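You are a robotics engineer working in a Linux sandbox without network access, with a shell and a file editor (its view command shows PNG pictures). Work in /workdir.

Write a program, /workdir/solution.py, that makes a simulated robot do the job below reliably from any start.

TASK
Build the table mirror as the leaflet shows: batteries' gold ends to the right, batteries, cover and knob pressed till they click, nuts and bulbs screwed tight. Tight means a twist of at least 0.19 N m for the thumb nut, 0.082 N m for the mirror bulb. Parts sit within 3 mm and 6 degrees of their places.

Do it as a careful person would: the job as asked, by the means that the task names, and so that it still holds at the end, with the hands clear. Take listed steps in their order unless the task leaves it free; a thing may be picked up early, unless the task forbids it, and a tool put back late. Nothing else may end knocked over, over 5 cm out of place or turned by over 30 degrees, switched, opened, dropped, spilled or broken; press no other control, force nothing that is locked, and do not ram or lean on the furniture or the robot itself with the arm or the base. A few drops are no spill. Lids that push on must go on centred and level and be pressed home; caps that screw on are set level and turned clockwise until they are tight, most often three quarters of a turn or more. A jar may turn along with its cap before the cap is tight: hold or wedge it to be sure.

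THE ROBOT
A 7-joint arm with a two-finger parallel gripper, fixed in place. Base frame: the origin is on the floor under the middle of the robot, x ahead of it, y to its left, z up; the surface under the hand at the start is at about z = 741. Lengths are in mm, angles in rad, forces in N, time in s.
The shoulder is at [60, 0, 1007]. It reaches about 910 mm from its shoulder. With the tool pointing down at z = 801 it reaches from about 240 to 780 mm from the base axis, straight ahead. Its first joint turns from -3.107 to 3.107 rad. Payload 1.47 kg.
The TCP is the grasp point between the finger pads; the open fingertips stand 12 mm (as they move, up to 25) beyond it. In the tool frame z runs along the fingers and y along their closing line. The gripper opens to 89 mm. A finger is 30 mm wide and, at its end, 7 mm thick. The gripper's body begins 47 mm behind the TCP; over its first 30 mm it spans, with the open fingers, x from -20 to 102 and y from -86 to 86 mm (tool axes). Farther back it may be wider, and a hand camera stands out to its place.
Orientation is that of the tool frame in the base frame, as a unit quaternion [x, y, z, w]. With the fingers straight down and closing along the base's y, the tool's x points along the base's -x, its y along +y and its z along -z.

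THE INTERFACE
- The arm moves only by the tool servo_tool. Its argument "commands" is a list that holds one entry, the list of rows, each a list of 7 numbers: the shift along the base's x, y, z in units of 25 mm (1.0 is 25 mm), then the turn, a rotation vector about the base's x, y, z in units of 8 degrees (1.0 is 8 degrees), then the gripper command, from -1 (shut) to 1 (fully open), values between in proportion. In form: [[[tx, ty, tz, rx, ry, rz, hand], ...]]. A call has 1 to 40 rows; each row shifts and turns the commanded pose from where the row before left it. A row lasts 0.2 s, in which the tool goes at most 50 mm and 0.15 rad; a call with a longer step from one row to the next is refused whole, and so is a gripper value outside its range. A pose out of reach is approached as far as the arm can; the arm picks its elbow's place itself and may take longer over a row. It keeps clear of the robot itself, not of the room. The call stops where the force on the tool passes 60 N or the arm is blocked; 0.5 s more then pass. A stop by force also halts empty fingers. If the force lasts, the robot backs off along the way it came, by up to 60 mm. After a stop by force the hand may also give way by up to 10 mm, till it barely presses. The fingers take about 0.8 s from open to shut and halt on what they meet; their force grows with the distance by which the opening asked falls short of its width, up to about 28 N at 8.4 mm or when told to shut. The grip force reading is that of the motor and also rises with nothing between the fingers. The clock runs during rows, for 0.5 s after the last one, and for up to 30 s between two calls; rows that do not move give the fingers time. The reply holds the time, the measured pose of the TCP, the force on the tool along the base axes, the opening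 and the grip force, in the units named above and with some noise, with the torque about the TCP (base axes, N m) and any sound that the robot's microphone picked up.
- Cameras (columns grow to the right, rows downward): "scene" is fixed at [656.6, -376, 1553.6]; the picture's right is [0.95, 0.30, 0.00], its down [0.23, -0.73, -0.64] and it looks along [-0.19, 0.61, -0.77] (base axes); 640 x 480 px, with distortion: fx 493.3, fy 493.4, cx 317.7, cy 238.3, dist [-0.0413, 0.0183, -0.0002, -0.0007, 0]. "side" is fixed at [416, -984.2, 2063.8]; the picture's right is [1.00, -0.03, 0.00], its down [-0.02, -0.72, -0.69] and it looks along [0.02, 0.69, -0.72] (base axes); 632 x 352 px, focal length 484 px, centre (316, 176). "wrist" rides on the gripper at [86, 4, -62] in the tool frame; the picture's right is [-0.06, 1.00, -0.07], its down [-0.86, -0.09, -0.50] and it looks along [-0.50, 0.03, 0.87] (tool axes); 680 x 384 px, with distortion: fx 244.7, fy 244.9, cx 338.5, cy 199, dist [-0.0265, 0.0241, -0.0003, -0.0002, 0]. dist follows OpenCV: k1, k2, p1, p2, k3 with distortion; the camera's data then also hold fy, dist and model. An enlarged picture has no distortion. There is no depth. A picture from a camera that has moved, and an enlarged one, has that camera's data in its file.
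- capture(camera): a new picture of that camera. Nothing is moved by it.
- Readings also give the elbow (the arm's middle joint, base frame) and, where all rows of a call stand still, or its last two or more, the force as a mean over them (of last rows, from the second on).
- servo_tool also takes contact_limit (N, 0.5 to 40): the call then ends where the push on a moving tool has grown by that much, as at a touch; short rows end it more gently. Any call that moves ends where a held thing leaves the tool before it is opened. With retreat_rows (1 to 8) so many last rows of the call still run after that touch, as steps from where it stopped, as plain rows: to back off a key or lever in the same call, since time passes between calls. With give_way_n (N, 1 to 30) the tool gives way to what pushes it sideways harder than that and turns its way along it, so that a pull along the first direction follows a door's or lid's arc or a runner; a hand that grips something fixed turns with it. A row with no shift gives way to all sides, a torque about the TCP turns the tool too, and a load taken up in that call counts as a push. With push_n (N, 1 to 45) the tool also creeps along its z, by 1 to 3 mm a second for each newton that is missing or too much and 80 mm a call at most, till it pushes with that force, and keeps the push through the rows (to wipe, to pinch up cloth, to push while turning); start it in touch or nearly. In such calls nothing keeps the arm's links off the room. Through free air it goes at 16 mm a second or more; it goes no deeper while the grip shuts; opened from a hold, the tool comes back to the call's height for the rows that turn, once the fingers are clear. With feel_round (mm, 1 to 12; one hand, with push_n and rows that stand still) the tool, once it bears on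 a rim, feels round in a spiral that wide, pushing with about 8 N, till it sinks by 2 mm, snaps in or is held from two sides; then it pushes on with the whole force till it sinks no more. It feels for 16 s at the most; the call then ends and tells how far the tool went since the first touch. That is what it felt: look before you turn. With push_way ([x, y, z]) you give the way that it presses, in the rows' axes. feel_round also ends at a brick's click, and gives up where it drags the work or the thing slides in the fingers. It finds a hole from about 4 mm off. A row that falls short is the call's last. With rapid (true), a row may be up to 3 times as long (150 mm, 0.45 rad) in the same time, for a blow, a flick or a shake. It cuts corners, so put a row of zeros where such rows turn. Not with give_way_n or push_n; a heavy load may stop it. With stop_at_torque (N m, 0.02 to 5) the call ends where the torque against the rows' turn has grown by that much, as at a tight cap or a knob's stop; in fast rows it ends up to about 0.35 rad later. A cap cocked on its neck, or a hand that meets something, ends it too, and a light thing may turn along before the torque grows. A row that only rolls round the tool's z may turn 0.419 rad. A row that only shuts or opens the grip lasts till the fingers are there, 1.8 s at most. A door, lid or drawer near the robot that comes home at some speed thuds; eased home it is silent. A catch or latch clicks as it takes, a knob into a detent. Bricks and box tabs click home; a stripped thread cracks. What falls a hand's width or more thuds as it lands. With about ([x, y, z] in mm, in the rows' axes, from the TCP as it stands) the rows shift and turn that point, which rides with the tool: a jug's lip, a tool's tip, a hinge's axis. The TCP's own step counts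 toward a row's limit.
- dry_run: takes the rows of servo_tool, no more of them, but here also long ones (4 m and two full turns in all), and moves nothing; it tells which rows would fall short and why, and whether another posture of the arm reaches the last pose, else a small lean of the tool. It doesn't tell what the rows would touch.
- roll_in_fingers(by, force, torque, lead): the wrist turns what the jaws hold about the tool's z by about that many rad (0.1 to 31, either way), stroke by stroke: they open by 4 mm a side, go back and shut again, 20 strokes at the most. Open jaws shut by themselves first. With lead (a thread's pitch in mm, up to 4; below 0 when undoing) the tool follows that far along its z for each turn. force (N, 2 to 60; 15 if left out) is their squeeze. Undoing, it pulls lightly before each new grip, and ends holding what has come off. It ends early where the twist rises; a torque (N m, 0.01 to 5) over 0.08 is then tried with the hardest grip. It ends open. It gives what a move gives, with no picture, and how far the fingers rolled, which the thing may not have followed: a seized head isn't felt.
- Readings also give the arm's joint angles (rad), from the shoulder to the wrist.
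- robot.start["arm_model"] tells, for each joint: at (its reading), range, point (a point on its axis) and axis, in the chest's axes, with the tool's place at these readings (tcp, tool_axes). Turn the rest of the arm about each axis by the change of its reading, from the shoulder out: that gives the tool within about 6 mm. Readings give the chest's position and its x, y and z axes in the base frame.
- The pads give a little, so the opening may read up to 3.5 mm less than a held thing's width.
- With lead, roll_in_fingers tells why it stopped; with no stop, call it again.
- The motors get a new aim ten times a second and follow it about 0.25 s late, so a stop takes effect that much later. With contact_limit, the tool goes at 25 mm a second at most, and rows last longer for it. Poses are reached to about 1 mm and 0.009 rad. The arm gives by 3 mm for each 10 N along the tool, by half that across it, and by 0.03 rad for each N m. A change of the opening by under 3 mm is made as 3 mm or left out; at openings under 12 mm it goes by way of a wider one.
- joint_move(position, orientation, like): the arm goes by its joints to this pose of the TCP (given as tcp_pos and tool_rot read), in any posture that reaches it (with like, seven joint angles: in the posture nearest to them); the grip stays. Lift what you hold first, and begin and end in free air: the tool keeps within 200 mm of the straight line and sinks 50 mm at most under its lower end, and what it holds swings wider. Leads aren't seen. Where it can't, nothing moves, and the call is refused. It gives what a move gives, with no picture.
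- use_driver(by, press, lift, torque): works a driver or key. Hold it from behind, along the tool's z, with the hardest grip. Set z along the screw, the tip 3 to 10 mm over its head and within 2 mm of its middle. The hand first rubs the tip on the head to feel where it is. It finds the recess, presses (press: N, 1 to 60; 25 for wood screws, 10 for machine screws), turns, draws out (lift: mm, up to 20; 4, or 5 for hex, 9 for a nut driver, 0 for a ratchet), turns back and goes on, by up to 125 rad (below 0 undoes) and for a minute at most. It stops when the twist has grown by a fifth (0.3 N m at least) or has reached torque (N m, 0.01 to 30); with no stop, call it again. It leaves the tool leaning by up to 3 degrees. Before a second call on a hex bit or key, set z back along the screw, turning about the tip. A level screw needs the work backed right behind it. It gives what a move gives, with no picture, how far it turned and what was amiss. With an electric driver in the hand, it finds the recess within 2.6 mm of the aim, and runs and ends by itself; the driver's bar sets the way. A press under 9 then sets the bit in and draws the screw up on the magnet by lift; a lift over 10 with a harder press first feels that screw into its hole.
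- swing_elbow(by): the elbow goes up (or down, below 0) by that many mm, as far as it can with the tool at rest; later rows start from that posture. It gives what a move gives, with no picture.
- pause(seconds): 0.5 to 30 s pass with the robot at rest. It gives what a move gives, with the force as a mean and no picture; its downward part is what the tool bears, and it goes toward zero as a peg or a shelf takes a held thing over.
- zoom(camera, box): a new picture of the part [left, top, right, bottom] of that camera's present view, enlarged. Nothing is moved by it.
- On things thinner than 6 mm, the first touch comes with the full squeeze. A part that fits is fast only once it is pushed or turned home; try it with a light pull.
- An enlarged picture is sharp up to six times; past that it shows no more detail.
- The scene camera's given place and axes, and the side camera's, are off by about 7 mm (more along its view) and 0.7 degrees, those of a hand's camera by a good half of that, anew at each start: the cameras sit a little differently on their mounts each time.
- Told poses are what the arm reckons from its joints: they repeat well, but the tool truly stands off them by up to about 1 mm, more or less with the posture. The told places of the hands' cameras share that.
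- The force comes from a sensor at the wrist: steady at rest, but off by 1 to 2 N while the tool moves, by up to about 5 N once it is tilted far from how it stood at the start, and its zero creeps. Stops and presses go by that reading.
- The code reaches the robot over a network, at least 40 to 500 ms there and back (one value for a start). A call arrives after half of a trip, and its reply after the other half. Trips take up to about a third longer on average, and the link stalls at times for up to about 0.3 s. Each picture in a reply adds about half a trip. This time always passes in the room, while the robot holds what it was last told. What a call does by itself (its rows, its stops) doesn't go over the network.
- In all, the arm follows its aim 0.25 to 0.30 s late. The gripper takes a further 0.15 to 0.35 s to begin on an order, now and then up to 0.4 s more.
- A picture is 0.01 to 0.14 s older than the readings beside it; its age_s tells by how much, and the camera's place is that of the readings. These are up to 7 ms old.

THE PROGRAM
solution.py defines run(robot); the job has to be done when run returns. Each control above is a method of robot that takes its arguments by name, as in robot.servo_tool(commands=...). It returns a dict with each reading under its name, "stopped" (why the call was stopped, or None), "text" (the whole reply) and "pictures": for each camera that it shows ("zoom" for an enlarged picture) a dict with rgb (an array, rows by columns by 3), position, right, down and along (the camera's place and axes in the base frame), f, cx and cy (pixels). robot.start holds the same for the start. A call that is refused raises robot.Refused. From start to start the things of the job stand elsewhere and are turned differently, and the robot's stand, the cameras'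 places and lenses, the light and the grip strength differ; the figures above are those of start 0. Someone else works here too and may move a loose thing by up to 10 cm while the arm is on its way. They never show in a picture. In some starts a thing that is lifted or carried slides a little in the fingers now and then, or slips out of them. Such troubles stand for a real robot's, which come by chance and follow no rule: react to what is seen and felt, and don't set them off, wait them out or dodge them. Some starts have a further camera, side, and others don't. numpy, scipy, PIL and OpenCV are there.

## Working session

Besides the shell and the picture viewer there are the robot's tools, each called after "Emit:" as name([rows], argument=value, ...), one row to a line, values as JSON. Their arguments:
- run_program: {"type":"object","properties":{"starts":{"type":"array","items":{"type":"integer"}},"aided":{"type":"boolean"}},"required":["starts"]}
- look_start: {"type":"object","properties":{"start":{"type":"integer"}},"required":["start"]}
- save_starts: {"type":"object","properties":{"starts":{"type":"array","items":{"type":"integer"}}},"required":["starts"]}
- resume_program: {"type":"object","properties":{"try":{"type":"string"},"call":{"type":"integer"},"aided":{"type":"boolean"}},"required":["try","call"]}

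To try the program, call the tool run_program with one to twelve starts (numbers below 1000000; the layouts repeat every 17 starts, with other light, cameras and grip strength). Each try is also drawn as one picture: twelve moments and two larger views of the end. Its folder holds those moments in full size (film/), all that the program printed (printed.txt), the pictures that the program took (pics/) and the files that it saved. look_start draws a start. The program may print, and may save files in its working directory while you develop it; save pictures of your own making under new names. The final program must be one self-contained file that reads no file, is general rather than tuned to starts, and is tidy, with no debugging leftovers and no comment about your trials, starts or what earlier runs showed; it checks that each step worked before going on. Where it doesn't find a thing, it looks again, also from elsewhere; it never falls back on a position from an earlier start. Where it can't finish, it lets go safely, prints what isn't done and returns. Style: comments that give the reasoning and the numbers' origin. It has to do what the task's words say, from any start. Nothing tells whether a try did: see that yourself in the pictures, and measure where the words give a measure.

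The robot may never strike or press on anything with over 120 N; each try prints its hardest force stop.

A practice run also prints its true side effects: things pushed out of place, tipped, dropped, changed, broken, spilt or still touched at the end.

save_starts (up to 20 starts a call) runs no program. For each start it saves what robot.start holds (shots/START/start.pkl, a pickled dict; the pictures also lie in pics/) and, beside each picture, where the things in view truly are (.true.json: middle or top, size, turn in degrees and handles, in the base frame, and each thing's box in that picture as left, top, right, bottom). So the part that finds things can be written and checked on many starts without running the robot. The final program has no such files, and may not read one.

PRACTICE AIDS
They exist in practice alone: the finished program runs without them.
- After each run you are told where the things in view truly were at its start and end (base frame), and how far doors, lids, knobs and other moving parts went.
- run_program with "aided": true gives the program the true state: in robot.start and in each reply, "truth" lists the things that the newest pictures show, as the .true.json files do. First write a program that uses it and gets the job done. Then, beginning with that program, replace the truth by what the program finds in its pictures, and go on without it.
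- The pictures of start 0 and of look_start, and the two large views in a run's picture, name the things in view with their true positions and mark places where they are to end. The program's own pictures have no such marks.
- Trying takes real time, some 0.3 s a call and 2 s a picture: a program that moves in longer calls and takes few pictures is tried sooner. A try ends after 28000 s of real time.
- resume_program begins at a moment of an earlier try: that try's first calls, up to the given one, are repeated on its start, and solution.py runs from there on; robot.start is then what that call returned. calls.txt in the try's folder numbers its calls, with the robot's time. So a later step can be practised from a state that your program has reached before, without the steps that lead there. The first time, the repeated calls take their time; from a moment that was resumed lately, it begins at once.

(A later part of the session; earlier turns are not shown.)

```bash
cd /workdir && cat src/c_shapes.py src/d_arm.py src/e_finding.py
```

```text
# ---------------------------------------------------------------------------
# Models. The kit's measures are those of the leaflet's plan view and of
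# close-ups, for a base 260 mm long; all parts share one size factor.
# ---------------------------------------------------------------------------

KIT = {"pane": 1, "pillar": 2, "bar": 1, "cup": 1, "bulb": 3, "cover": 1, "knob": 1, "battery": 2, "nut": 2}
DECK = 31.0                   # the base's top face
ROD_X, ROD_Y, ROD_TOP = 100.0, 44.0, 192.5
WELL_Y, CELL_PITCH = -26.0, 28.0
PLUS_X = 42.0                 # the red marks, at the batteries' gold ends
CUP_AT, KNOB_AT = (-85.0, -30.0), (85.0, -30.0)
SHAFT_TOP = 43.0
PILLAR_TOP, PANE_TOP = 130.0, 124.0
BAR_TOP, SOCKET_TOP, SOCKET_PITCH = 16.0, 29.5, 52.0
NUT_TOP, KNOB_TOP, CUP_TOP, COVER_TOP, BULB_TOP = 14.2, 17.0, 55.0, 14.0, 62.0
CELL_RADIUS, CELL_HALF, BULB_RADIUS = 7.0, 24.3, 14.0
TRAY_FLOOR, RIM_TOP, RACK_TOP = 5.0, 15.5, 20.0


def base_shape():
    shape = Shape()
    shape.block((-130, 130), (-70, 70), (3.3, DECK - 0.2), WHITE, corner=14, solid=False)
    wx, wy = 26.5, (WELL_Y - 31.2, WELL_Y + 31.2)
    for xs, ys in (((-130, -wx), (-70, 70)), ((wx, 130), (-70, 70)), ((-wx, wx), (-70, wy[0])), ((-wx, wx), (wy[1], 70))):
        shape.block(xs, ys, (0, DECK))
    shape.block((-wx, wx), wy, (0, 10))
    for k, side in enumerate((-1, 1)):
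        shape.line((side * wx, wy[0], DECK), (side * wx, wy[1], DECK), Z, -side * X, ANY)
        shape.line((-wx, wy[k], DECK), (wx, wy[k], DECK), Z, -side * Y, ANY)
        y = WELL_Y + side * CELL_PITCH / 2
        for a, b in ((3.2, 0.6), (0.6, 3.2)):
            shape.patch((PLUS_X - a, PLUS_X + a), (y - b, y + b), DECK, RED)
        shape.lathe([(4, DECK + 6), (4, ROD_TOP - 1.7), (2.9, ROD_TOP)], STEEL, (side * ROD_X, ROD_Y), smooth=True)
        xs = sorted((side * 84.3, side * 112))
        shape.patch(xs, (ROD_Y - 10.6, ROD_Y + 10.6), DECK + 4.7, ANY)
    shape.hole(20.5, DECK + 7, CUP_AT)
    shape.hole(23.4, DECK + 7, CUP_AT)
    shape.lathe([(3, DECK), (3, SHAFT_TOP - 1), (2.2, SHAFT_TOP)], ANY, KNOB_AT)
    return shape


def turned_shape(profile, colour, bore=0.0, smooth=False):
    shape = Shape()
    shape.lathe(profile, colour, smooth=smooth)
    if bore:
        shape.hole(bore, profile[-1][1])
    return shape


def battery_shape():
    """Its z runs from the middle to the gold end."""
    shape = Shape()
    shape.lathe([(CELL_RADIUS, -CELL_HALF), (CELL_RADIUS, 9.3)], DARK, smooth=True)
    shape.rings.pop()
    shape.rings.append((9.3 * Z, CELL_RADIUS, (1, 0), (0, 1), DARK, True))
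    shape.lathe([(CELL_RADIUS, 9.3), (CELL_RADIUS, CELL_HALF)], BRASS, smooth=True)
    shape.rings.pop(-2)
    return shape


def cover_shape():
    shape = Shape()
    shape.block((-32, 32), (-36, 36), (1.3, 2.6), PINK, corner=4, solid=False)
    shape.block((-32, 32), (-36, 36), (0, 2.6))
    shape.block((-16, 16), (-6, 6), (2.6, COVER_TOP))
    return shape


def pillar_shape():
    """Its z is the bore's axis and its x points out of the groove."""
    shape = Shape()
    shape.block((-11, 15), (-10, 10), (0, PILLAR_TOP), PINK)
    shape.lines = [line for line in shape.lines if not (line[0][0] == line[1][0] == 15 and line[0][1] != line[1][1])]
    for side in (-1, 1):
        shape.line((15, side * 4.2, PILLAR_TOP), (15, side * 10, PILLAR_TOP), X, Z, PINK)
        shape.line((15, side * 2.6, 0), (15, side * 10, 0), X, -Z, PINK)
        shape.line((15, side * 2.6, 0), (15, side * 2.6, PILLAR_TOP - 8), X, side * Y, ANY, True)
    shape.hole(4.6, PILLAR_TOP)
    return shape


def pane_shape():
    """Its faces mirror the room, so only the bluish rims are of use."""
    shape = Shape()
    shape.block((-91.5, 91.5), (-2, 2), (0, PANE_TOP))
    shape.patch((-91.5, 91.5), (-2, 2), PANE_TOP, GLASS)
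    for x, y in itertools.product((-1, 1), repeat=2):
        shape.line((91.5 * x, 2 * y, 0), (91.5 * x, 2 * y, PANE_TOP), x * X, y * Y, ANY)
    return shape


def bar_shape():
    shape = Shape()
    shape.block((-118, 118), (-16, 16), (0, BAR_TOP), WHITE)
    for side in (-1, 1):
        shape.hole(4.5, BAR_TOP, (side * ROD_X, 0))
    for k in (-1, 0, 1):
        shape.lathe([(11.3, BAR_TOP), (11.3, SOCKET_TOP - 0.6), (10.7, SOCKET_TOP)], ANY, (k * SOCKET_PITCH, 0))
        shape.hole(6.7, SOCKET_TOP, (k * SOCKET_PITCH, 0))
    return shape


def tray_shape():
    shape = Shape()
    shape.block((-135, 135), (-115, 115), (0, RIM_TOP), WARM, corner=14, solid=False)
    shape.block((-135, 135), (-115, 115), (0, TRAY_FLOOR))
    for side in (-1, 1):
        shape.block(sorted((side * 130, side * 135)), (-115, 115), (0, RIM_TOP))
        shape.block((-135, 135), sorted((side * 110, side * 115)), (0, RIM_TOP))
    return shape


def rack_shape():
    """The bulb rack and the battery cradles of one of the trays, in that tray's axes."""
    shape = Shape()
    shape.block((-100, 100), (58, 92), (TRAY_FLOOR, RACK_TOP), ANY)
    for x in (-75, 0, 75):
        shape.hole(7, RACK_TOP, (x, 75))
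    for x, y in itertools.product((-92, -58), (-30, -75)):
        shape.block((x - 3, x + 3), (y - 7.5, y + 7.5), (TRAY_FLOOR, 9))
        for side in (-9, 9):
            shape.block((x - 3, x + 3), (y + side - 1.5, y + side + 1.5), (TRAY_FLOOR, 17.3))
            shape.patch((x - 2.8, x + 2.8), (y + side - 1.3, y + side + 1.3), 17.3, ANY)
    return shape


def leaflet_shape():
    """An A3 board that leans back; its origin is the middle of its lower edge."""
    shape, board = Shape(), turn(1.10 * X)
    shape.patch((-210, 210), (0, 297), 0, WHITE)
    shape.lines = [(*put(board, line[:4]), *line[4:]) for line in shape.lines]
    shape.solids = Solids.box((-210, 210), (0, 297), (-6, 0)).placed(board)
    return shape


SHAPES = {
    "leaflet": leaflet_shape(),
    "base": base_shape(), "battery": battery_shape(), "cover": cover_shape(), "pillar": pillar_shape(),
    "pane": pane_shape(), "bar": bar_shape(), "tray": tray_shape(), "rack": rack_shape(),
    "nut": turned_shape([(13.4, 4.3), (13.4, NUT_TOP - 0.5), (12.9, NUT_TOP)], BRASS, 4.3),
    "knob": turned_shape([(15, 0), (15, KNOB_TOP - 1), (14, KNOB_TOP)], PINK),
    "cup": turned_shape([(19.9, 1), (19.9, CUP_TOP - 0.5), (19.4, CUP_TOP)], ANY, 16.8),
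    "bulb": turned_shape([(10.6, 12), (13, 16), (13, 24.5), (14, 32), (14, 48), (12.1, 55), (7, 60.1),
                          (0, BULB_TOP)], CREAM, smooth=True),
}
SHAPES["bulb"].lathe([(3.5, 0.3), (5.7, 2.5), (5.7, 12)], ANY, smooth=True)
SHAPES["nut"].solids += Solids.cylinder(9, (0, 4.3))


def symmetries(kind):
    """The turns that leave a thing as it is; round ones are tried every 10 degrees."""
    count = {"pillar": 1, "base": 1, "leaflet": 1, "cover": 2, "pane": 2, "bar": 2, "tray": 2}.get(kind, 36)
    return np.array([turn(2 * np.pi * k / count * Z) for k in range(count)])


def fingertip(width):
    """How far the fingertips stand beyond the TCP: they swing on links of 55 mm."""
    return float(np.sqrt(55.0 ** 2 - (width / 2 - 8.9) ** 2) - 30.0)


def hand_solids(width, with_camera=True):
    """The hand in the tool's axes: finger plates, their ribs and links, the body and the camera."""
    tip, solids = fingertip(width), Solids()
    for side in (-1, 1):
        for x, inner, outer, back, front in ((16, 0, 7, 40, 0), (8, 7, 13.5, 42, 8), (13, 2, 17.5, 56, 40),
                                             (6, 15, 33, 70, 50), (6, 30, 51 - width / 9, 90, 60)):
            ys = side * (width / 2 + inner), side * (width / 2 + outer)
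            solids += Solids.box((-x, x), ys, (tip - back, tip - front))
    solids += Solids.box((-22, 31), (-52, 52), (-80, -47)) + Solids.box((-38, 38), (-52, 52), (-160, -80))
    if with_camera:
        solids += Solids.box((-56, -32), (-22, 22), (-122, -80)) + Solids.cylinder(45, (-260, -160))
        solids += Solids.box(*[(-17, 17)] * 3).placed(shift([95, 0, -81]) @ turn(-0.52 * Y))
        solids += Solids.box((36, 90), (-7, 7), (-130, -88))
    return solids


@functools.cache
def hand_hull(width):
    return Hull(hand_solids(width))
# ---------------------------------------------------------------------------
# The arm: its reach, and moves that are given as poses of the tool.
# ---------------------------------------------------------------------------

OPEN = 88.8                   # the widest opening


class Setback(Exception):
    """A step did not work; it may be tried again."""


class Chain:
    """The arm's kinematics, from the model in robot.start, for many poses at once."""

    def __init__(self, start):
        model = start["arm_model"]
        chest = pose(np.transpose(start["chest axes"]), start["chest position"])
        self.rest, self.points = np.array(model["at"]), put(chest, model["point"])
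        self.axes = unit(model["axis"]) @ chest[:3, :3].T
        self.tool = chest @ frame(model["tool_axes"][2], model["tool_axes"][0], model["tcp"])
        self.shoulder = self.points[0]

    def forward(self, joints):
        """The tool's poses, how they change with each joint, and the joints' places."""
        T, axes, points = np.tile(np.eye(4), (len(joints), 1, 1)), [], []
        for angles, axis, point in zip((joints - self.rest).T, self.axes, self.points):
            axes.append(T[:, :3, :3] @ axis)
            points.append(T[:, :3, :3] @ point + T[:, :3, 3])
            T[:, :3, :3] = T[:, :3, :3] @ Rotation.from_rotvec(angles[:, None] * axis).as_matrix()
            T[:, :3, 3] = points[-1] - T[:, :3, :3] @ point
        T, points = T @ self.tool, np.array(points)
        return T, np.concatenate([np.cross(axes, T[:, :3, 3] - points), axes], 2).transpose(1, 2, 0), points

    def solve(self, goals):
        """Joint angles with the elbow straight up, and each pose's ease: its least margin to a limit."""
        goals = np.reshape(goals, (-1, 4, 4))
        wrist = goals[:, :3, 3] - 247 * goals[:, :3, 2] - self.shoulder     # the sixth joint's place on the tool
        azimuth = np.arctan2(wrist[:, 1], wrist[:, 0])
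        joints = np.tile([0, 0.3, 0, 1.7, 0, 1.14, 0.0], (len(goals), 1))
        joints[:, 0], joints[:, 6] = azimuth, azimuth - np.arctan2(goals[:, 1, 0], goals[:, 0, 0])
        free, weight = [0, 1, 3, 4, 5, 6], np.repeat([1 / 300, 1], 3)
        for _ in range(14):
            T, J, _ = self.forward(joints)
            twist = Rotation.from_matrix(goals[:, :3, :3] @ T[:, :3, :3].transpose(0, 2, 1)).as_rotvec()
            miss, J = np.c_[goals[:, :3, 3] - T[:, :3, 3], twist] * weight, J[:, :, free] * weight[:, None]
            Jt = J.transpose(0, 2, 1)
            step = np.linalg.solve(Jt @ J + 1e-3 * np.eye(6), Jt @ miss[..., None])[..., 0]
            joints[:, free] += step / np.maximum(np.abs(step).max(1, keepdims=True) / 0.5, 1)
        joints[:, 6] = wrap(joints[:, 6])
        # The elbow is stretched at 0.40 rad, the wrist is singular at 0 and the roll ends at 3.05;
        # a wrist within 180 mm of the shoulder's axis meets the robot itself.
        ease = np.min([joints[:, 3] - 0.58, joints[:, 5] - 0.22, 2.9 - np.abs(joints[:, 6]), 2.85 - joints[:, 3],
                       2.0 - np.abs(joints[:, 4]), (np.hypot(wrist[:, 0], wrist[:, 1]) - 190) / 200], 0)
        return joints, np.where(np.abs(miss).max(1) < 0.004, ease, -1)

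    def ease(self, goals):
        return self.solve(goals)[1]


def line(A, B, step, angle=0.1):
    """Poses after A on the straight way to B, at most step and angle apart."""
    rotvec = turn_between(A, B)
    count = int(np.ceil(max(gap(A, B) / step, np.linalg.norm(rotvec) / angle, 1)))
    return [pose((turn(rotvec * k) @ A)[:3, :3], (1 - k) * A[:3, 3] + k * B[:3, 3])
            for k in np.arange(1, count + 1) / count]


class Arm:
    """The robot's controls. aim is the commanded pose, from which the rows count."""

    def __init__(self, robot):
        self.robot, self.reading, self.chain = robot, robot.start, Chain(robot.start)
        self.aim, self.opening, self.heard = self.tool, OPEN, ""
        self.camera = robot.capture(camera="wrist")["pictures"]["wrist"]
        self.lens = Lens(inverse(self.tool) @ camera_pose(self.camera))

    @property
    def tool(self):
        return pose(Rotation.from_quat(self.reading["tool_rot"]).as_matrix(), self.reading["tcp_pos"])

    @property
    def width(self):
        return self.reading["width"]

    @property
    def force(self):
        return np.array(self.reading.get("mean force", self.reading["ft_force"]))

    def call(self, control, **arguments):
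        try:
            self.reading = getattr(self.robot, control)(**arguments)
        except self.robot.Refused as refusal:
            raise Setback(f"{control} was refused: {refusal}") from None
        self.heard += self.reading["text"]
        if self.reading["stopped"]:
            self.aim = self.tool
        return self.reading["stopped"]

    def follow(self, poses, rest=0, **options):
        """Go through the poses, a row each, then stand for rest rows; return why it stopped, if it did."""
        poses = list(poses) or [self.aim]
        poses += poses[-1:] * rest
        for first in range(0, len(poses), 40):
            rows = []
            for T in poses[first:first + 40]:
                rows.append(np.r_[(T[:3, 3] - self.aim[:3, 3]) / 25, turn_between(self.aim, T) / np.radians(8),
                                  2 * self.opening / OPEN - 1].tolist())
                self.aim = T
            if stopped := self.call("servo_tool", commands=[rows], **options):
                return stopped
        return None

    def move(self, poses, rest=0):
        """Follow poses that lie in free air, in rows of at most 45 mm and 0.14 rad."""
        rows = [T for A, B in zip([self.aim] + poses, poses) for T in line(A, B, 45, 0.14)]
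        if stopped := self.follow(rows, rest):
            raise Setback(stopped)

    def glide(self, goal, step=15.0, rest=0):
        self.move(line(self.aim, goal, step), rest)

    def feel_down(self, height, limit, step=2.0):
        """Creep straight down to that height; tell whether a push of limit newtons came first."""
        start = self.aim
        if not self.follow(line(start, raised(start, height - start[2, 3]), step), contact_limit=limit):
            return False
        self.aim = raised(start, self.tool[2, 3] - start[2, 3])     # such a stop leaves the aim on the line
        return True

    def feel_round(self, radius, push):
        """Let the robot push down and feel round for the hole; the aim then is where the tool has got to."""
        self.follow([], rest=2, push_n=push, push_way=[0, 0, -1], feel_round=radius)
        self.aim = pose(self.aim[:3, :3], self.tool[:3, 3])

    def jaws(self, opening):
        self.opening = float(np.clip(opening, 0, OPEN))
        self.follow([])

    def swing(self, goal):
        """Go to goal by the joints, which also puts the elbow straight up; tell whether the robot would."""
        try:
            stopped = self.call("joint_move", position=goal[:3, 3].tolist(), like=self.chain.solve(goal)[0][0].tolist(),
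                                orientation=Rotation.from_matrix(goal[:3, :3]).as_quat().tolist())
        except Setback:
            return False
        if stopped:
            raise Setback(stopped)
        self.aim = goal
        return True

    def look(self, points=None, margin=10.0):
        """A view of the points and margin mm round them, or of all that the camera sees."""
        size = np.array(self.camera["rgb"].shape[1::-1], float)
        middle = half = size / 2
        if points is not None:
            q = put(inverse(self.tool @ self.lens.seat), np.reshape(points, (-1, 3)))
            px_per_mm = self.camera["f"] / np.maximum(q[:, 2:], 30)
            uv = q[:, :2] * px_per_mm + [self.camera["cx"], self.camera["cy"]]
            low, high = np.clip([(uv - margin * px_per_mm).min(0), (uv + margin * px_per_mm).max(0)], 0, size)
            half = size / 2 * max(*(high - low) / size, 1 / 6)      # sharp up to six times
            middle = np.clip((low + high) / 2, half, size - half)
        box = np.clip([middle - half, middle + half], 0, size).ravel().tolist()
        return View(self.robot.zoom(camera="wrist", box=box)["pictures"]["zoom"], self.lens, self.width)
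# ---------------------------------------------------------------------------
# Finding things: colours give guesses, and the fit of the edges tells which are right.
# ---------------------------------------------------------------------------

SEEN = 0.6                    # a thing that is there shows about 0.8 of its edges, a wrong guess about 0.4
LYING = turn(np.pi / 2 * Y)
FACES = {"battery": [LYING], "bulb": [np.eye(4), LYING], "cup": [np.eye(4), LYING],
         "pillar": [np.eye(4)] + [LYING @ turn(k * np.pi / 2 * Z) for k in range(4)]}
# What a thing shows from above, where its model's colours do not tell it.
SIGNS = {"nut": turned_shape([(13.4, NUT_TOP - 2), (13.4, NUT_TOP)], BRASS),
         "cup": turned_shape([(19, 42), (19, 44)], BRASS), "base": Shape()}
SIGNS["nut"].lathe([(4.3, NUT_TOP - 2), (4.3, NUT_TOP)], DARK)
SIGNS["base"].block((-130, 130), (-70, 70), (0, DECK), WHITE)


def rests(kind, scale):
    """The poses in which a thing can rest on the plane z = 0, with its middle over the origin."""
    shape = SHAPES[kind]
    return [shift(-scale * np.r_[put(T, shape.middle)[:2], put(T, shape.skin)[:, 2].min()]) @ T
            for T in FACES.get(kind, [np.eye(4)])]


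def fit_resting(bench, thing, views, reach, height=3.0, resize=0.0):
    """Fit a thing that rests on something: one that stands is upright, one that lies may slope."""
    about = frame(Z, thing.T[:3, 2 if thing.lying else 0], thing.middle)
    tilt = (0, 0.1, 0.15) if thing.lying else (0, 0, 0.15)
    return fit(thing, views, reach, (reach, reach, height), tilt, bench.obstacles(thing), about, resize=resize)


class ColourMap:
    """How well each place of a square over the table has a colour, in the mean of the views and at the least."""

    def __init__(self, views, colour, centre, cells, cell):
        self.views, self.matches, self.layers = views, [], {}
        ticks = np.arange(-cells, cells + 1) * cell
        self.grid = centre * [1, 1, 0] + ticks[:, None, None] * X + ticks[None, :, None] * Y
        for view in views:
            uv = np.stack(np.meshgrid(*[np.linspace(0, n - 1, n // 8) for n in view.size]), -1)
            hand = view.hand().hide(view.eye, view.on_plane(uv, centre[2]).reshape(-1, 3), 2).reshape(uv.shape[:2])
            match = np.float32(likeness(view.rgb * view.lens.balance, colour))
            self.matches.append(np.where(cv2.resize(np.float32(hand), view.size) > 0, np.nan, match))

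    def at(self, height):
        if height not in self.layers:
            seen = np.array([cv2.remap(match, np.float32(view.project(self.grid + height * Z)), None, cv2.INTER_LINEAR,
                                       borderValue=np.nan) for view, match in zip(self.views, self.matches)])
            self.layers[height] = (np.nansum(seen, 0) / np.float32(np.isfinite(seen).sum(0) + 0.2),
                                   np.nan_to_num(np.fmin.reduce(seen), nan=0.5))
        return self.layers[height]


def guesses(bench, kind, views, centre, radius, cell, floors):
    """Poses, the likeliest first, where the kind's colours fill its outline in all views and end there in some."""
    shape, scale, found = SIGNS.get(kind, SHAPES[kind]), bench.scale, []
    inner, border = int(radius / cell), int(SHAPES[kind].radius * scale / cell) + 3
    colour_map = functools.cache(lambda colour: ColourMap(views, colour, centre, inner + border, cell))
    for face, rest in enumerate(rests(kind, scale)):
        rows = shape.edges(put(inverse(rest), 3000 * Z) / scale, shape.radius / 6)
        rows = rows[rows[:, 9] != ANY]
        points, outward = put(rest, rows[:, :3] * scale), cell * unit(rows[:, 6:9] @ rest[:3, :3].T * [1, 1, 0])
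        span = 2 * np.pi / (len(symmetries(kind)) if rest[2, 2] > 0.5 else 1)
        for yaw, floor in itertools.product(np.arange(0, span, 2 * cell / np.hypot(*points.T[:2]).max()), floors):
            score, T = np.zeros((2 * inner + 1,) * 2, np.float32), raised(turn(yaw * Z), floor * scale)
            for outside, probes in enumerate((points - outward, points + 1.3 * outward)):
                for colour, (i, j, k) in zip(rows[:, 9], np.rint(put(T, probes) / cell).astype(int)):
                    layer = colour_map(colour).at(bench.table + k * cell)[outside][border + i:, border + j:]
                    score += (1 - 2 * outside) / len(points) * layer[:len(score), :len(score)]
            for i, j in np.argwhere((score > 0.15) & (score == cv2.dilate(score, np.ones((9, 9))))):
                place = np.r_[centre[:2] + cell * np.array([i - inner, j - inner]), bench.table + floor * scale]
                found.append((score[i, j], face, yaw, place, rest))
    kept = []
    for _, face, yaw, place, rest in sorted(found, key=lambda guess: -guess[0]):
        if all(face != f or abs(wrap(yaw - a)) > 1.2 or np.hypot(*(place - p)[:2]) > 6 * cell for f, a, p in kept):
            kept.append((face, yaw, place))
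            yield Thing(kind, shift(place) @ turn(yaw * Z) @ rest, scale)


def find(bench, kind, count, views, centre, radius, resize=0.0):
    """Add up to count things of this kind, within radius of centre, to the bench; return them."""
    # Parts may lie on the table, a tray, its ribs, the rack, one another or the base.
    cell, floors, height = (2, (1, 6, 12, 19, DECK), 3) if kind in KIT else (8, (0,), 0.5)
    tried = itertools.islice(guesses(bench, kind, views, centre, radius, cell, floors), 4 + 7 * count)
    rated = [(fit_resting(bench, thing, views, 2.5 * cell, height, resize), thing) for thing in tried]
    found = []
    for share, thing in sorted(rated, key=lambda pair: -pair[0]):
        new = all(other.solids().distance([thing.middle])[0] > 0 and np.linalg.norm(other.middle - thing.middle) > 5 * cell
                  for other in bench.things)
        if share > SEEN and new and len(found) < count:
            found.append(thing)
            bench.things.append(thing)
    return found
```

```bash
cd /workdir && cat src/f_bench.py src/g_grasps.py src/h_survey.py
```

```text
# ---------------------------------------------------------------------------
# The bench: what stands where, and how the hand gets about and looks at it.
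# ---------------------------------------------------------------------------

class Bench:
    """All things that have been found, and the one in the hand with its pose in the tool's axes."""

    def __init__(self, robot):
        self.arm = Arm(robot)
        self.chain, self.lens = self.arm.chain, self.arm.lens
        self.table = 741.0          # as the task tells it, to about 1 cm, until it is measured
        self.things, self.mounted, self.base = [], [], None
        self.held = self.in_hand = self.taken_from = self.last_seen = None

    @property
    def scale(self):
        return self.base.scale if self.base else 1.0

    def of_kind(self, *kinds):
        return [thing for thing in self.things if thing.kind in kinds]

    def loose(self, near, *kinds):
        """The parts that are not mounted yet, the nearest first."""
        return sorted((thing for thing in self.of_kind(*kinds or KIT) if thing not in self.mounted),
                      key=lambda thing: thing.solids().distance([near])[0])

    def missing(self):
        return {kind: lack for kind, count in KIT.items() if (lack := count - len(self.of_kind(kind)))}

    def forget(self, thing):
        """Strike out a part that is not where it was thought to be."""
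        self.things.remove(thing)
        self.last_seen = thing.middle

    def obstacles(self, *left_out):
        table = Solids.box((-2e3, 2e3), (-2e3, 2e3), (self.table - 200, self.table))
        return table + all_solids(t for t in self.things if t is not self.held and t not in left_out)

    def hulls(self, width):
        """The hand and what it holds, with room for that to slide 15 mm down the fingers."""
        hulls = [hand_hull(round(width))]
        if self.held:
            hulls.append(Hull(all_solids(self.held.moved(shift(by * Z) @ self.in_hand) for by in (0, 15))))
        return hulls

    def outward(self, point):
        return unit((point - self.chain.shoulder) * [1, 1, 0])

    def within_reach(self, T):
        """T, drawn towards the middle of the arm's range as far as is needed."""
        if self.chain.ease(T)[0] > 0:
            return T
        way = self.outward(T[:3, 3])
        way *= np.sign(430 - way @ (T[:3, 3] - self.chain.shoulder))
        poses = [shift(way * by) @ T for by in range(0, 240, 6)]
        return poses[np.argmax(self.chain.ease(poses) > 0)]

    def forearm_room(self, joints, obstacles):
        """The clearance of the wrist and the forearm, taken as 55 mm in radius."""
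        points = self.chain.forward(np.atleast_2d(joints))[2]
        return obstacles.distance(np.linspace(points[5], points[3], 10).reshape(-1, 3)).min() - 55

    def climb(self, start, height):
        """Poses from start straight up to height, or inwards too where the reach ends."""
        poses = line(start, raised(start, height - start[2, 3]), 25) if height > start[2, 3] + 1 else []
        return [start] + [self.within_reach(T) for T in poses]

    def travel(self, goal):
        """Go up, across by the joints and down to goal, as low as leaves 18 mm round the hand and what it holds."""
        arm, obstacles = self.arm, self.obstacles()
        hulls = self.hulls(max(arm.width, arm.opening))
        while min(hull.clearance(goal, obstacles, 3) for hull in hulls) < 3:
            goal = self.within_reach(raised(goal, 10))      # something is in the way there: stop higher
        most, way = 0.0, None
        for height in min(arm.aim[2, 3], goal[2, 3]) + np.arange(0, 420, 25):
            up, down = self.climb(arm.aim, height), self.climb(goal, height)
            first, last = self.chain.solve([up[-1], down[-1]])[0]
            joints = np.linspace(first, last, int(np.abs(last - first) @ [40, 25, 0, 25, 15, 15, 8]) + 3)
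            across = list(self.chain.forward(joints)[0])
            bent = [T for leg in (up, down) for T in leg if np.hypot(*(T - leg[0])[:2, 3]) > 1]
            room = self.forearm_room(joints, obstacles)
            for T, hull in itertools.product(across + bent, hulls):
                if (room := hull.clearance(T, obstacles, min(room, 18))) <= most:
                    break
            if room > most:
                most, way = room, (up[1:], across, down[::-1])
            if room >= 18:
                break
        if way is None:
            raise Setback("there is no free way for the hand")
        up, across, down = way
        if up:
            arm.move(up)
        if not arm.swing(down[0]):
            arm.move(across[1:-1] + down[:1])
        if down[1:]:
            arm.move(down[1:], rest=1)

    def viewpoint(self, point, distance, camera_side, aside=0.0, lean=0.0):
        """A tool pose that shows point 0.25 rad from the tool's axis, clear of the fingers, and aside rad sideways."""
        T = frame(-Z, level(camera_side)) @ turn(lean * Y)
        sight = unit([-0.25, np.tan(aside), 1])
        return shift(point) @ T @ shift(-self.lens.seat[:3, 3] - distance * sight)

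    def stereo(self, point, distance, left_out=()):
        """Two tool poses that show point freely from directions 0.8 rad apart, the nearer pose first."""
        obstacles, screens, hull = self.obstacles(), self.obstacles(*left_out), hand_hull(round(OPEN))
        now, best = np.array(self.arm.reading["joint angles"]), (np.inf, None)
        for farther, side, lean in itertools.product((0, 50, 100, 160), np.radians(range(0, 360, 30)), (0, 0.25)):
            cost = farther / 60 + lean
            if cost >= best[0]:
                continue
            pair = np.array([self.viewpoint(point, distance + farther, side, aside, lean) for aside in (-0.4, 0.4)])
            joints, ease = self.chain.solve(pair)
            away = np.abs(joints - now).sum(1)
            cost += 0.15 * away.min()
            if cost < best[0] and ease.min() > 0 and min(hull.clearance(T, obstacles, 20) for T in pair) >= 20:
                spots = point + 8 * np.array([X, -X, Y, -Y]) + 8 * Z
                cost += sum(screens.hide((T @ self.lens.seat)[:3, 3], spots, 0).sum() for T in pair)
                best = min(best, (cost, pair[np.argsort(away)]), key=lambda choice: choice[0])
        if best[1] is None:
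            raise Setback("the camera cannot get a view of it")
        return best[1]

    def look_down_on(self, point, distance, aside, lean):
        """Take the hand high over point, with the camera on its far side."""
        self.travel(self.within_reach(self.viewpoint(point, distance, heading(self.outward(point)), aside, lean)))
# ---------------------------------------------------------------------------
# Choosing a grasp that has room and reach both where a part lies and where it goes.
# ---------------------------------------------------------------------------

# A family of grasps: the closing line and the width there, the middle of the gripped faces,
# the leans round the closing line (degrees), how far the fingertips pass that middle (best
# first), how far the pads may sit aside, and an extra cost. Costs only rank the choices.
Family = namedtuple("Family", "across width middle leans depths asides cost")
FAMILIES = {
    "battery": [Family(Y, 14, (0, 0, 0), (90, 80, 100), (5.5, 4, 2.5), (0, 6, 12), 0),
                Family(Z, 48.6, (0, 0, 0), (0,), (5, 2, 0, -2), (0, 6, 11, 15), 0.3)],
    "cover": [Family(Y, 12, (0, 0, 8.3), (0,), (4,), (0, 6), 0), Family(Y, 12, (0, 0, 8.3), (12,), (1,), (0,), 1),
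              Family(X, 32, (0, 0, 8.3), (0, 12), (4, 1), (0,), 1)],
    "pillar": [Family(across, width, (2, 0, 115), (0, 12, 25, 45), (16, 8, 0), (0,), cost)
               for across, width, cost in ((Y, 20, 0), (-Y, 20, 0), (X, 26, 0.3), (-X, 26, 0.3))],
    "pane": [Family(Y, 4, (0, 0, 112), (0, 12), (16,), (0,), 0)],
    "bar": [Family(Y, 32, (0, 0, 8), (0,), (6, 3), (0, 12), 0)],
    "nut": [Family(Y, 26.8, (0, 0, 9.2), (0, 10, 20), (7, 4, 1, -2), (0, 5, 9, 12), 0)],
    "knob": [Family(Y, 30, (0, 0, 8.5), (0, 10, 20, 30), (6.5, 3, -1), (0, 5, 9), 0)],
    "cup": [Family(Y, 40, (0, 0, 42), (0, 10, 20, 30, 45), (14, 6), (0, 6), 0)],
    "bulb": [Family(Y, 28, (0, 0, 40), (0, 10, 20), (12, 6), (0, 6), 0),
             Family(Y, 28, (0, 0, 32), (35, 45, 55), (6, 3.5, 1, -1.5, -4), (0,), 0.1),
             Family(Y, 28, (0, 0, 36), (90, 75, 105), (9, 5, 3, 1.8), (0, 8), 0.2),
             Family(Z, 62, (0, 0, 31), (0,), (9, 5), (0, 6), 2)],
}
Grasp = namedtuple("Grasp", "cost T width")                 # T is the tool's pose in the part's axes
Stance = namedtuple("Stance", "cost which opening")         # one of several tool poses, and how wide to open there
Plan = namedtuple("Plan", "cost grasp start opening goal parting")
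NO_STANCE = Stance(np.inf, None, None)


def grasps(thing):
    found = []
    for family in FAMILIES[thing.kind]:
        down = -X if family.across[2] else -Z
        square = frame(down, np.cross(family.across, down), np.multiply(family.middle, thing.scale))
        width = family.width * thing.scale
        for lean, depth, aside in itertools.product(family.leans, family.depths, family.asides):
            for signed_lean, signed_aside in itertools.product({lean, -lean}, {aside, -aside}):
                T = square @ turn(np.radians(signed_lean) * Y) @ shift([signed_aside, 0, depth - fingertip(width)])
                found.append(Grasp(family.cost + 0.25 * family.depths.index(depth) + (aside / 12) ** 2, T, width))
    return sorted(found, key=lambda grasp: grasp.cost)


def stand_off(T, rise):
    """Where the hand waits over its goal T: up, and back so that the camera sees past the part."""
    return shift((rise + 22) * Z - 20 * unit(T[:3, 0] * [1, 1, 0])) @ T


def best_stance(bench, poses, width, obstacles, rise, limit=np.inf, gaps=(6, 3.5, 2)):
    """The best of these tool poses for the hand to come down to, round something of that width."""
    tilts = np.arccos(np.clip(-poses[:, 2, 2], -1, 1))
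    usable = np.flatnonzero(tilts < 1.1)
    if not len(usable):
        return NO_STANCE
    joints, ease = bench.chain.solve(np.r_[poses[usable], [stand_off(T, rise) for T in poses[usable]]])
    ease = ease.reshape(2, -1).min(0)
    costs = np.where(ease > 0, 0.8 * tilts[usable] + 2 * np.maximum(0.25 - ease, 0), np.inf)
    costs += 0.02 * np.abs(joints[:len(usable), 6] - bench.arm.reading["joint angles"][6])
    best = NO_STANCE
    for k in np.argsort(costs):
        T = poses[usable[k]]
        if costs[k] >= min(best.cost, limit):
            break
        # 0.5 mm is what poses are known to; with 2 mm there is room to spare.
        shut = hand_hull(round(width)).clearance(T, obstacles, 2)
        for rank, side_gap in enumerate(gaps if shut > 0.5 else ()):
            hull = hand_hull(round(width + 2 * side_gap))
            room = min(shut, hull.clearance(T, obstacles, 2))
            cost = costs[k] + 0.2 * rank + 0.5 * (2 - room) ** 2
            if (room > 0.5 and cost < min(best.cost, limit) and bench.forearm_room(joints[k], obstacles) > 10
                    and all(hull.clearance(raised(T, by), obstacles, 1) > 0.5 for by in (12, 30, 60, 100, 140, 180))):
                best = Stance(cost, usable[k], width + 2 * side_gap)
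    return best


def suits_mounting(kind, grasp):
    """What is screwed must be held along its axis; a battery held by its ends does not get into the well."""
    if kind in ("nut", "bulb"):
        return np.abs(grasp.T[:2, 2:]).max() < 1e-3
    return kind != "battery" or abs(grasp.T[2, 1]) < 0.5


def plan_move(bench, thing, goals, rise, to_mount=False):
    """The cheapest way to take thing to one of the goal poses, or None."""
    obstacles, turns = bench.obstacles(thing), symmetries(thing.kind)
    starts, ends = thing.T @ turns, np.concatenate([goal @ turns for goal in goals])
    best, limit = None, np.inf
    for grasp in grasps(thing):
        if grasp.cost >= limit or (to_mount and not suits_mounting(thing.kind, grasp)):
            continue
        take = best_stance(bench, starts @ grasp.T, grasp.width, obstacles, 22, limit - grasp.cost)
        if take is NO_STANCE:
            continue
        leave = best_stance(bench, ends @ grasp.T, grasp.width, obstacles, rise, limit - grasp.cost - take.cost, (3, 2))
        if leave is not NO_STANCE:
            limit = grasp.cost + take.cost + leave.cost
            best = Plan(limit, grasp, starts[take.which], take.opening, ends[leave.which], leave.opening)
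    return best
# ---------------------------------------------------------------------------
# Surveying: finding everything at first, and again whatever has moved.
# ---------------------------------------------------------------------------

def overview(bench, azimuth, radius=620):
    """A whole picture from high over the table, and the point in its middle."""
    centre = bench.chain.shoulder * [1, 1, 0] + radius * level(azimuth) + bench.table * Z
    bench.look_down_on(centre, 490, 0, 0.45)
    return bench.arm.look(), centre


def balance_white(lens, colours):
    white = np.median(np.reshape(colours, (-1, 3)), 0) + 1
    lens.balance = np.float32(lens.balance * white.mean() / white)


def find_base(bench):
    """Look for the base ahead of the hand, then farther and farther to both sides."""
    arm = bench.arm
    azimuth = heading(bench.outward(arm.tool[:3, 3]))
    arm.glide(pose(arm.aim[:3, :3], bench.chain.shoulder + 430 * level(azimuth) + 130 * Z), step=40)
    for aside in (0, 0.5, -0.5, 1, -1, 1.6, -1.6):
        view, centre = overview(bench, azimuth + aside)
        # The palest pixels are those of the base and the leaflet.
        palest = view.rgb.min(2) >= np.percentile(view.rgb.min(2), 96)
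        balance_white(bench.lens, view.rgb[palest] * bench.lens.balance)
        if found := find(bench, "base", 1, [view], centre, 400, resize=0.04):
            return found[0]
    raise Setback("the base is nowhere to be seen")


def calibrate(bench, base):
    """Measure the camera's seat and colour cast and the base's pose and size, all on the base.

    Views from four sides and two distances leave only the height open: the
    camera may sit higher and the base too. A touch settles that.
    """
    arm, lens, views = bench.arm, bench.lens, []
    azimuth = heading(bench.outward(base.at(0, 0, 0)))
    for roll, distance in ((-2.4, 460), (-2.4, 330), (-0.8, 330), (0.8, 460), (0.8, 330), (2.4, 330)):
        bench.travel(bench.within_reach(bench.viewpoint(base.at(0, 10, DECK), distance, azimuth - roll)))
        views += [arm.look([base.at(x, y, DECK) for x in (-130, 130) for y in (-70, 70)], 20),
                  arm.look(base.at(20, WELL_Y, DECK), 55)]
        if len(views) == 2:
            fit(base, views[:1], 20, (15, 15, 0), (0, 0, 0.1), resize=0.04)
        views += [arm.look(base.at(x, ROD_Y, ROD_TOP - 10), 30) for x in (-ROD_X, ROD_X)]
    spots = np.array([[base.at(x, y, DECK) for x in (-50, 60) for y in (-50, -15, 20, 55)]])
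    balance_white(lens, [view.colours(view.project(spots)) for view in views[::4]])
    fit(base, views[::4], 12, 10, (0, 0, 0.1), resize=0.04, reseat=True)
    if fit(base, views, 3, (3, 3, 0), (0, 0, 0.1), resize=0.02, reseat=True) < SEEN:
        raise Setback("the views of the base do not agree")
    spot = base.at(0, 35, DECK)
    error = touch(bench, spot, np.radians(range(0, 360, 15)), 16) - spot[2]
    base.T, lens.seat = raised(base.T, error), shift(-error * Z) @ lens.seat
    bench.base, bench.table = base, base.T[2, 3]


def touch(bench, spot, sides, doubt):
    """Set the shut fingertips on a spot whose height is known to doubt mm; return the height that they feel."""
    arm, tip = bench.arm, fingertip(0)
    poses = np.array([frame(-Z, level(side), spot + doubt * Z) @ turn(lean) @ shift(-tip * Z)
                      for side in sides for lean in (0 * X, 0.25 * X, -0.25 * X)])
    stance = best_stance(bench, poses, 0, bench.obstacles(), 0, gaps=(0,))
    if stance is NO_STANCE:
        raise Setback("the fingers cannot get at the place to touch")
    arm.jaws(0)
    bench.travel(raised(poses[stance.which], 20))
    arm.glide(poses[stance.which], step=5)
    if not arm.feel_down(arm.aim[2, 3] - 2 * doubt, 3, step=1):
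        raise Setback("the fingers met nothing")
    return put(arm.tool, tip * Z)[2]


def search(bench, point):
    """Look at the table within 170 mm of point from four sides and add the missing parts that show."""
    centre, views = np.r_[point[:2], bench.table + 40], []
    out = bench.outward(centre)
    for aside, lean in ((-0.35, 0), (0.35, 0), (0.35, 0.5), (-0.35, 0.5)):
        bench.look_down_on(centre, 380, aside, lean)
        views += [bench.arm.look(centre + half * 80 * out, 100) for half in (-1, 1)]
    for kind, count in bench.missing().items():
        find(bench, kind, count, views, centre, 170)
    return views


def search_all_over(bench, kind):
    """Search for a missing kind: where a part was last seen, on the trays and the base, then all round them."""
    places = [bench.last_seen] + [thing.middle for thing in bench.of_kind("tray", "base")]
    azimuth = heading(bench.outward(bench.base.middle))
    places += [bench.chain.shoulder + radius * level(azimuth + aside)
               for radius in (400, 650) for aside in (-1, -0.6, -0.2, 0.2, 0.6, 1)]
    for place in places:
        if kind in bench.missing() and place is not None:
            search(bench, place)


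def survey(bench):
    """Find the base, the trays with their parts, and the leaflet, which the hand must keep off."""
    bench.things, bench.base = [], None
    calibrate(bench, find_base(bench))
    centre = bench.base.middle + 80 * bench.outward(bench.base.middle)
    for radius in (620, 520):
        if len(bench.of_kind("tray", "leaflet")) < 3:
            views = [overview(bench, heading(bench.outward(centre)) + aside, radius)[0] for aside in (0.8, 0.3, -0.3, -0.8)]
            for kind, count in (("tray", 2), ("leaflet", 1)):
                find(bench, kind, count - len(bench.of_kind(kind)), views, centre, 520)
    racks = []
    for tray in bench.of_kind("tray"):
        views = search(bench, tray.middle)
        fit_resting(bench, tray, views, 3, height=0)
        for T in tray.T @ symmetries("tray"):
            rack = Thing("rack", T, tray.scale)
            racks.append((fit(rack, views, 1.5, (0.5, 0.5, 0), (0, 0, 0.005), bench.obstacles()), rack))
    bench.things += [rack for _, rack in sorted(racks, key=lambda pair: pair[0])[-1:]]


def inspect(bench, thing):
    """Measure a loose part and its neighbours from close by; return the views of it."""
    arm, middle, radius = bench.arm, thing.middle, thing.shape.radius * thing.scale
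    close, wide, fits = [], [], []
    for T in bench.stereo(middle, 150 + 1.3 * radius, [thing]):
        bench.travel(T)
        close.append(arm.look(middle, radius + 12))
        wide.append(arm.look(middle, 90))
    for thing.T in (thing.T, shift(middle) @ turn(np.pi * Z) @ shift(-middle) @ thing.T):    # either way round
        fits.append((fit_resting(bench, thing, close, 6), thing.T))
    share, thing.T = max(fits, key=lambda pair: pair[0])
    if share < SEEN:
        bench.forget(thing)
        raise Setback(f"the {thing.kind} is no longer where it was")
    for other in bench.loose(middle)[1:4]:
        before = other.T
        if fit_resting(bench, other, wide, 3) < SEEN:
            other.T = before
    return close


def track_base(bench, focus):
    """Measure the base again, most closely round focus, for it slides easily. Tell whether it was still there."""
    arm, base, before = bench.arm, bench.base, bench.base.T

    def refit(T, views, reach):
        trial = base.moved(T)
        screens = bench.obstacles(base, *bench.mounted) + all_solids(bench.mounted).placed(T @ inverse(before))
        if bench.held:
            screens += bench.held.moved(arm.tool @ bench.in_hand).solids()
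        return fit(trial, views, reach, (reach, reach, 0), (0, 0, reach / 150), screens), trial.T

    outline = [base.at(x, y, DECK) for x in (-130, 130) for y in (-70, 70)]
    share, T = refit(before, [arm.look(outline, 15), arm.look(focus, 40)], 6)
    still_there = share > SEEN
    for aside in (0, 0.3, -0.3):
        if share <= SEEN:
            views = [overview(bench, heading(bench.outward(base.middle)) + aside)[0]]
            tried = itertools.islice(guesses(bench, "base", views, base.middle, 200, 8, (0,)), 6)
            share, T = max((refit(guess.T, views, 20) for guess in [base, *tried]), key=lambda pair: pair[0])
    if share <= SEEN:
        raise Setback("the base is not to be seen")
    for thing in [base] + bench.mounted:
        thing.T = T @ inverse(before) @ thing.T
    return still_there
```

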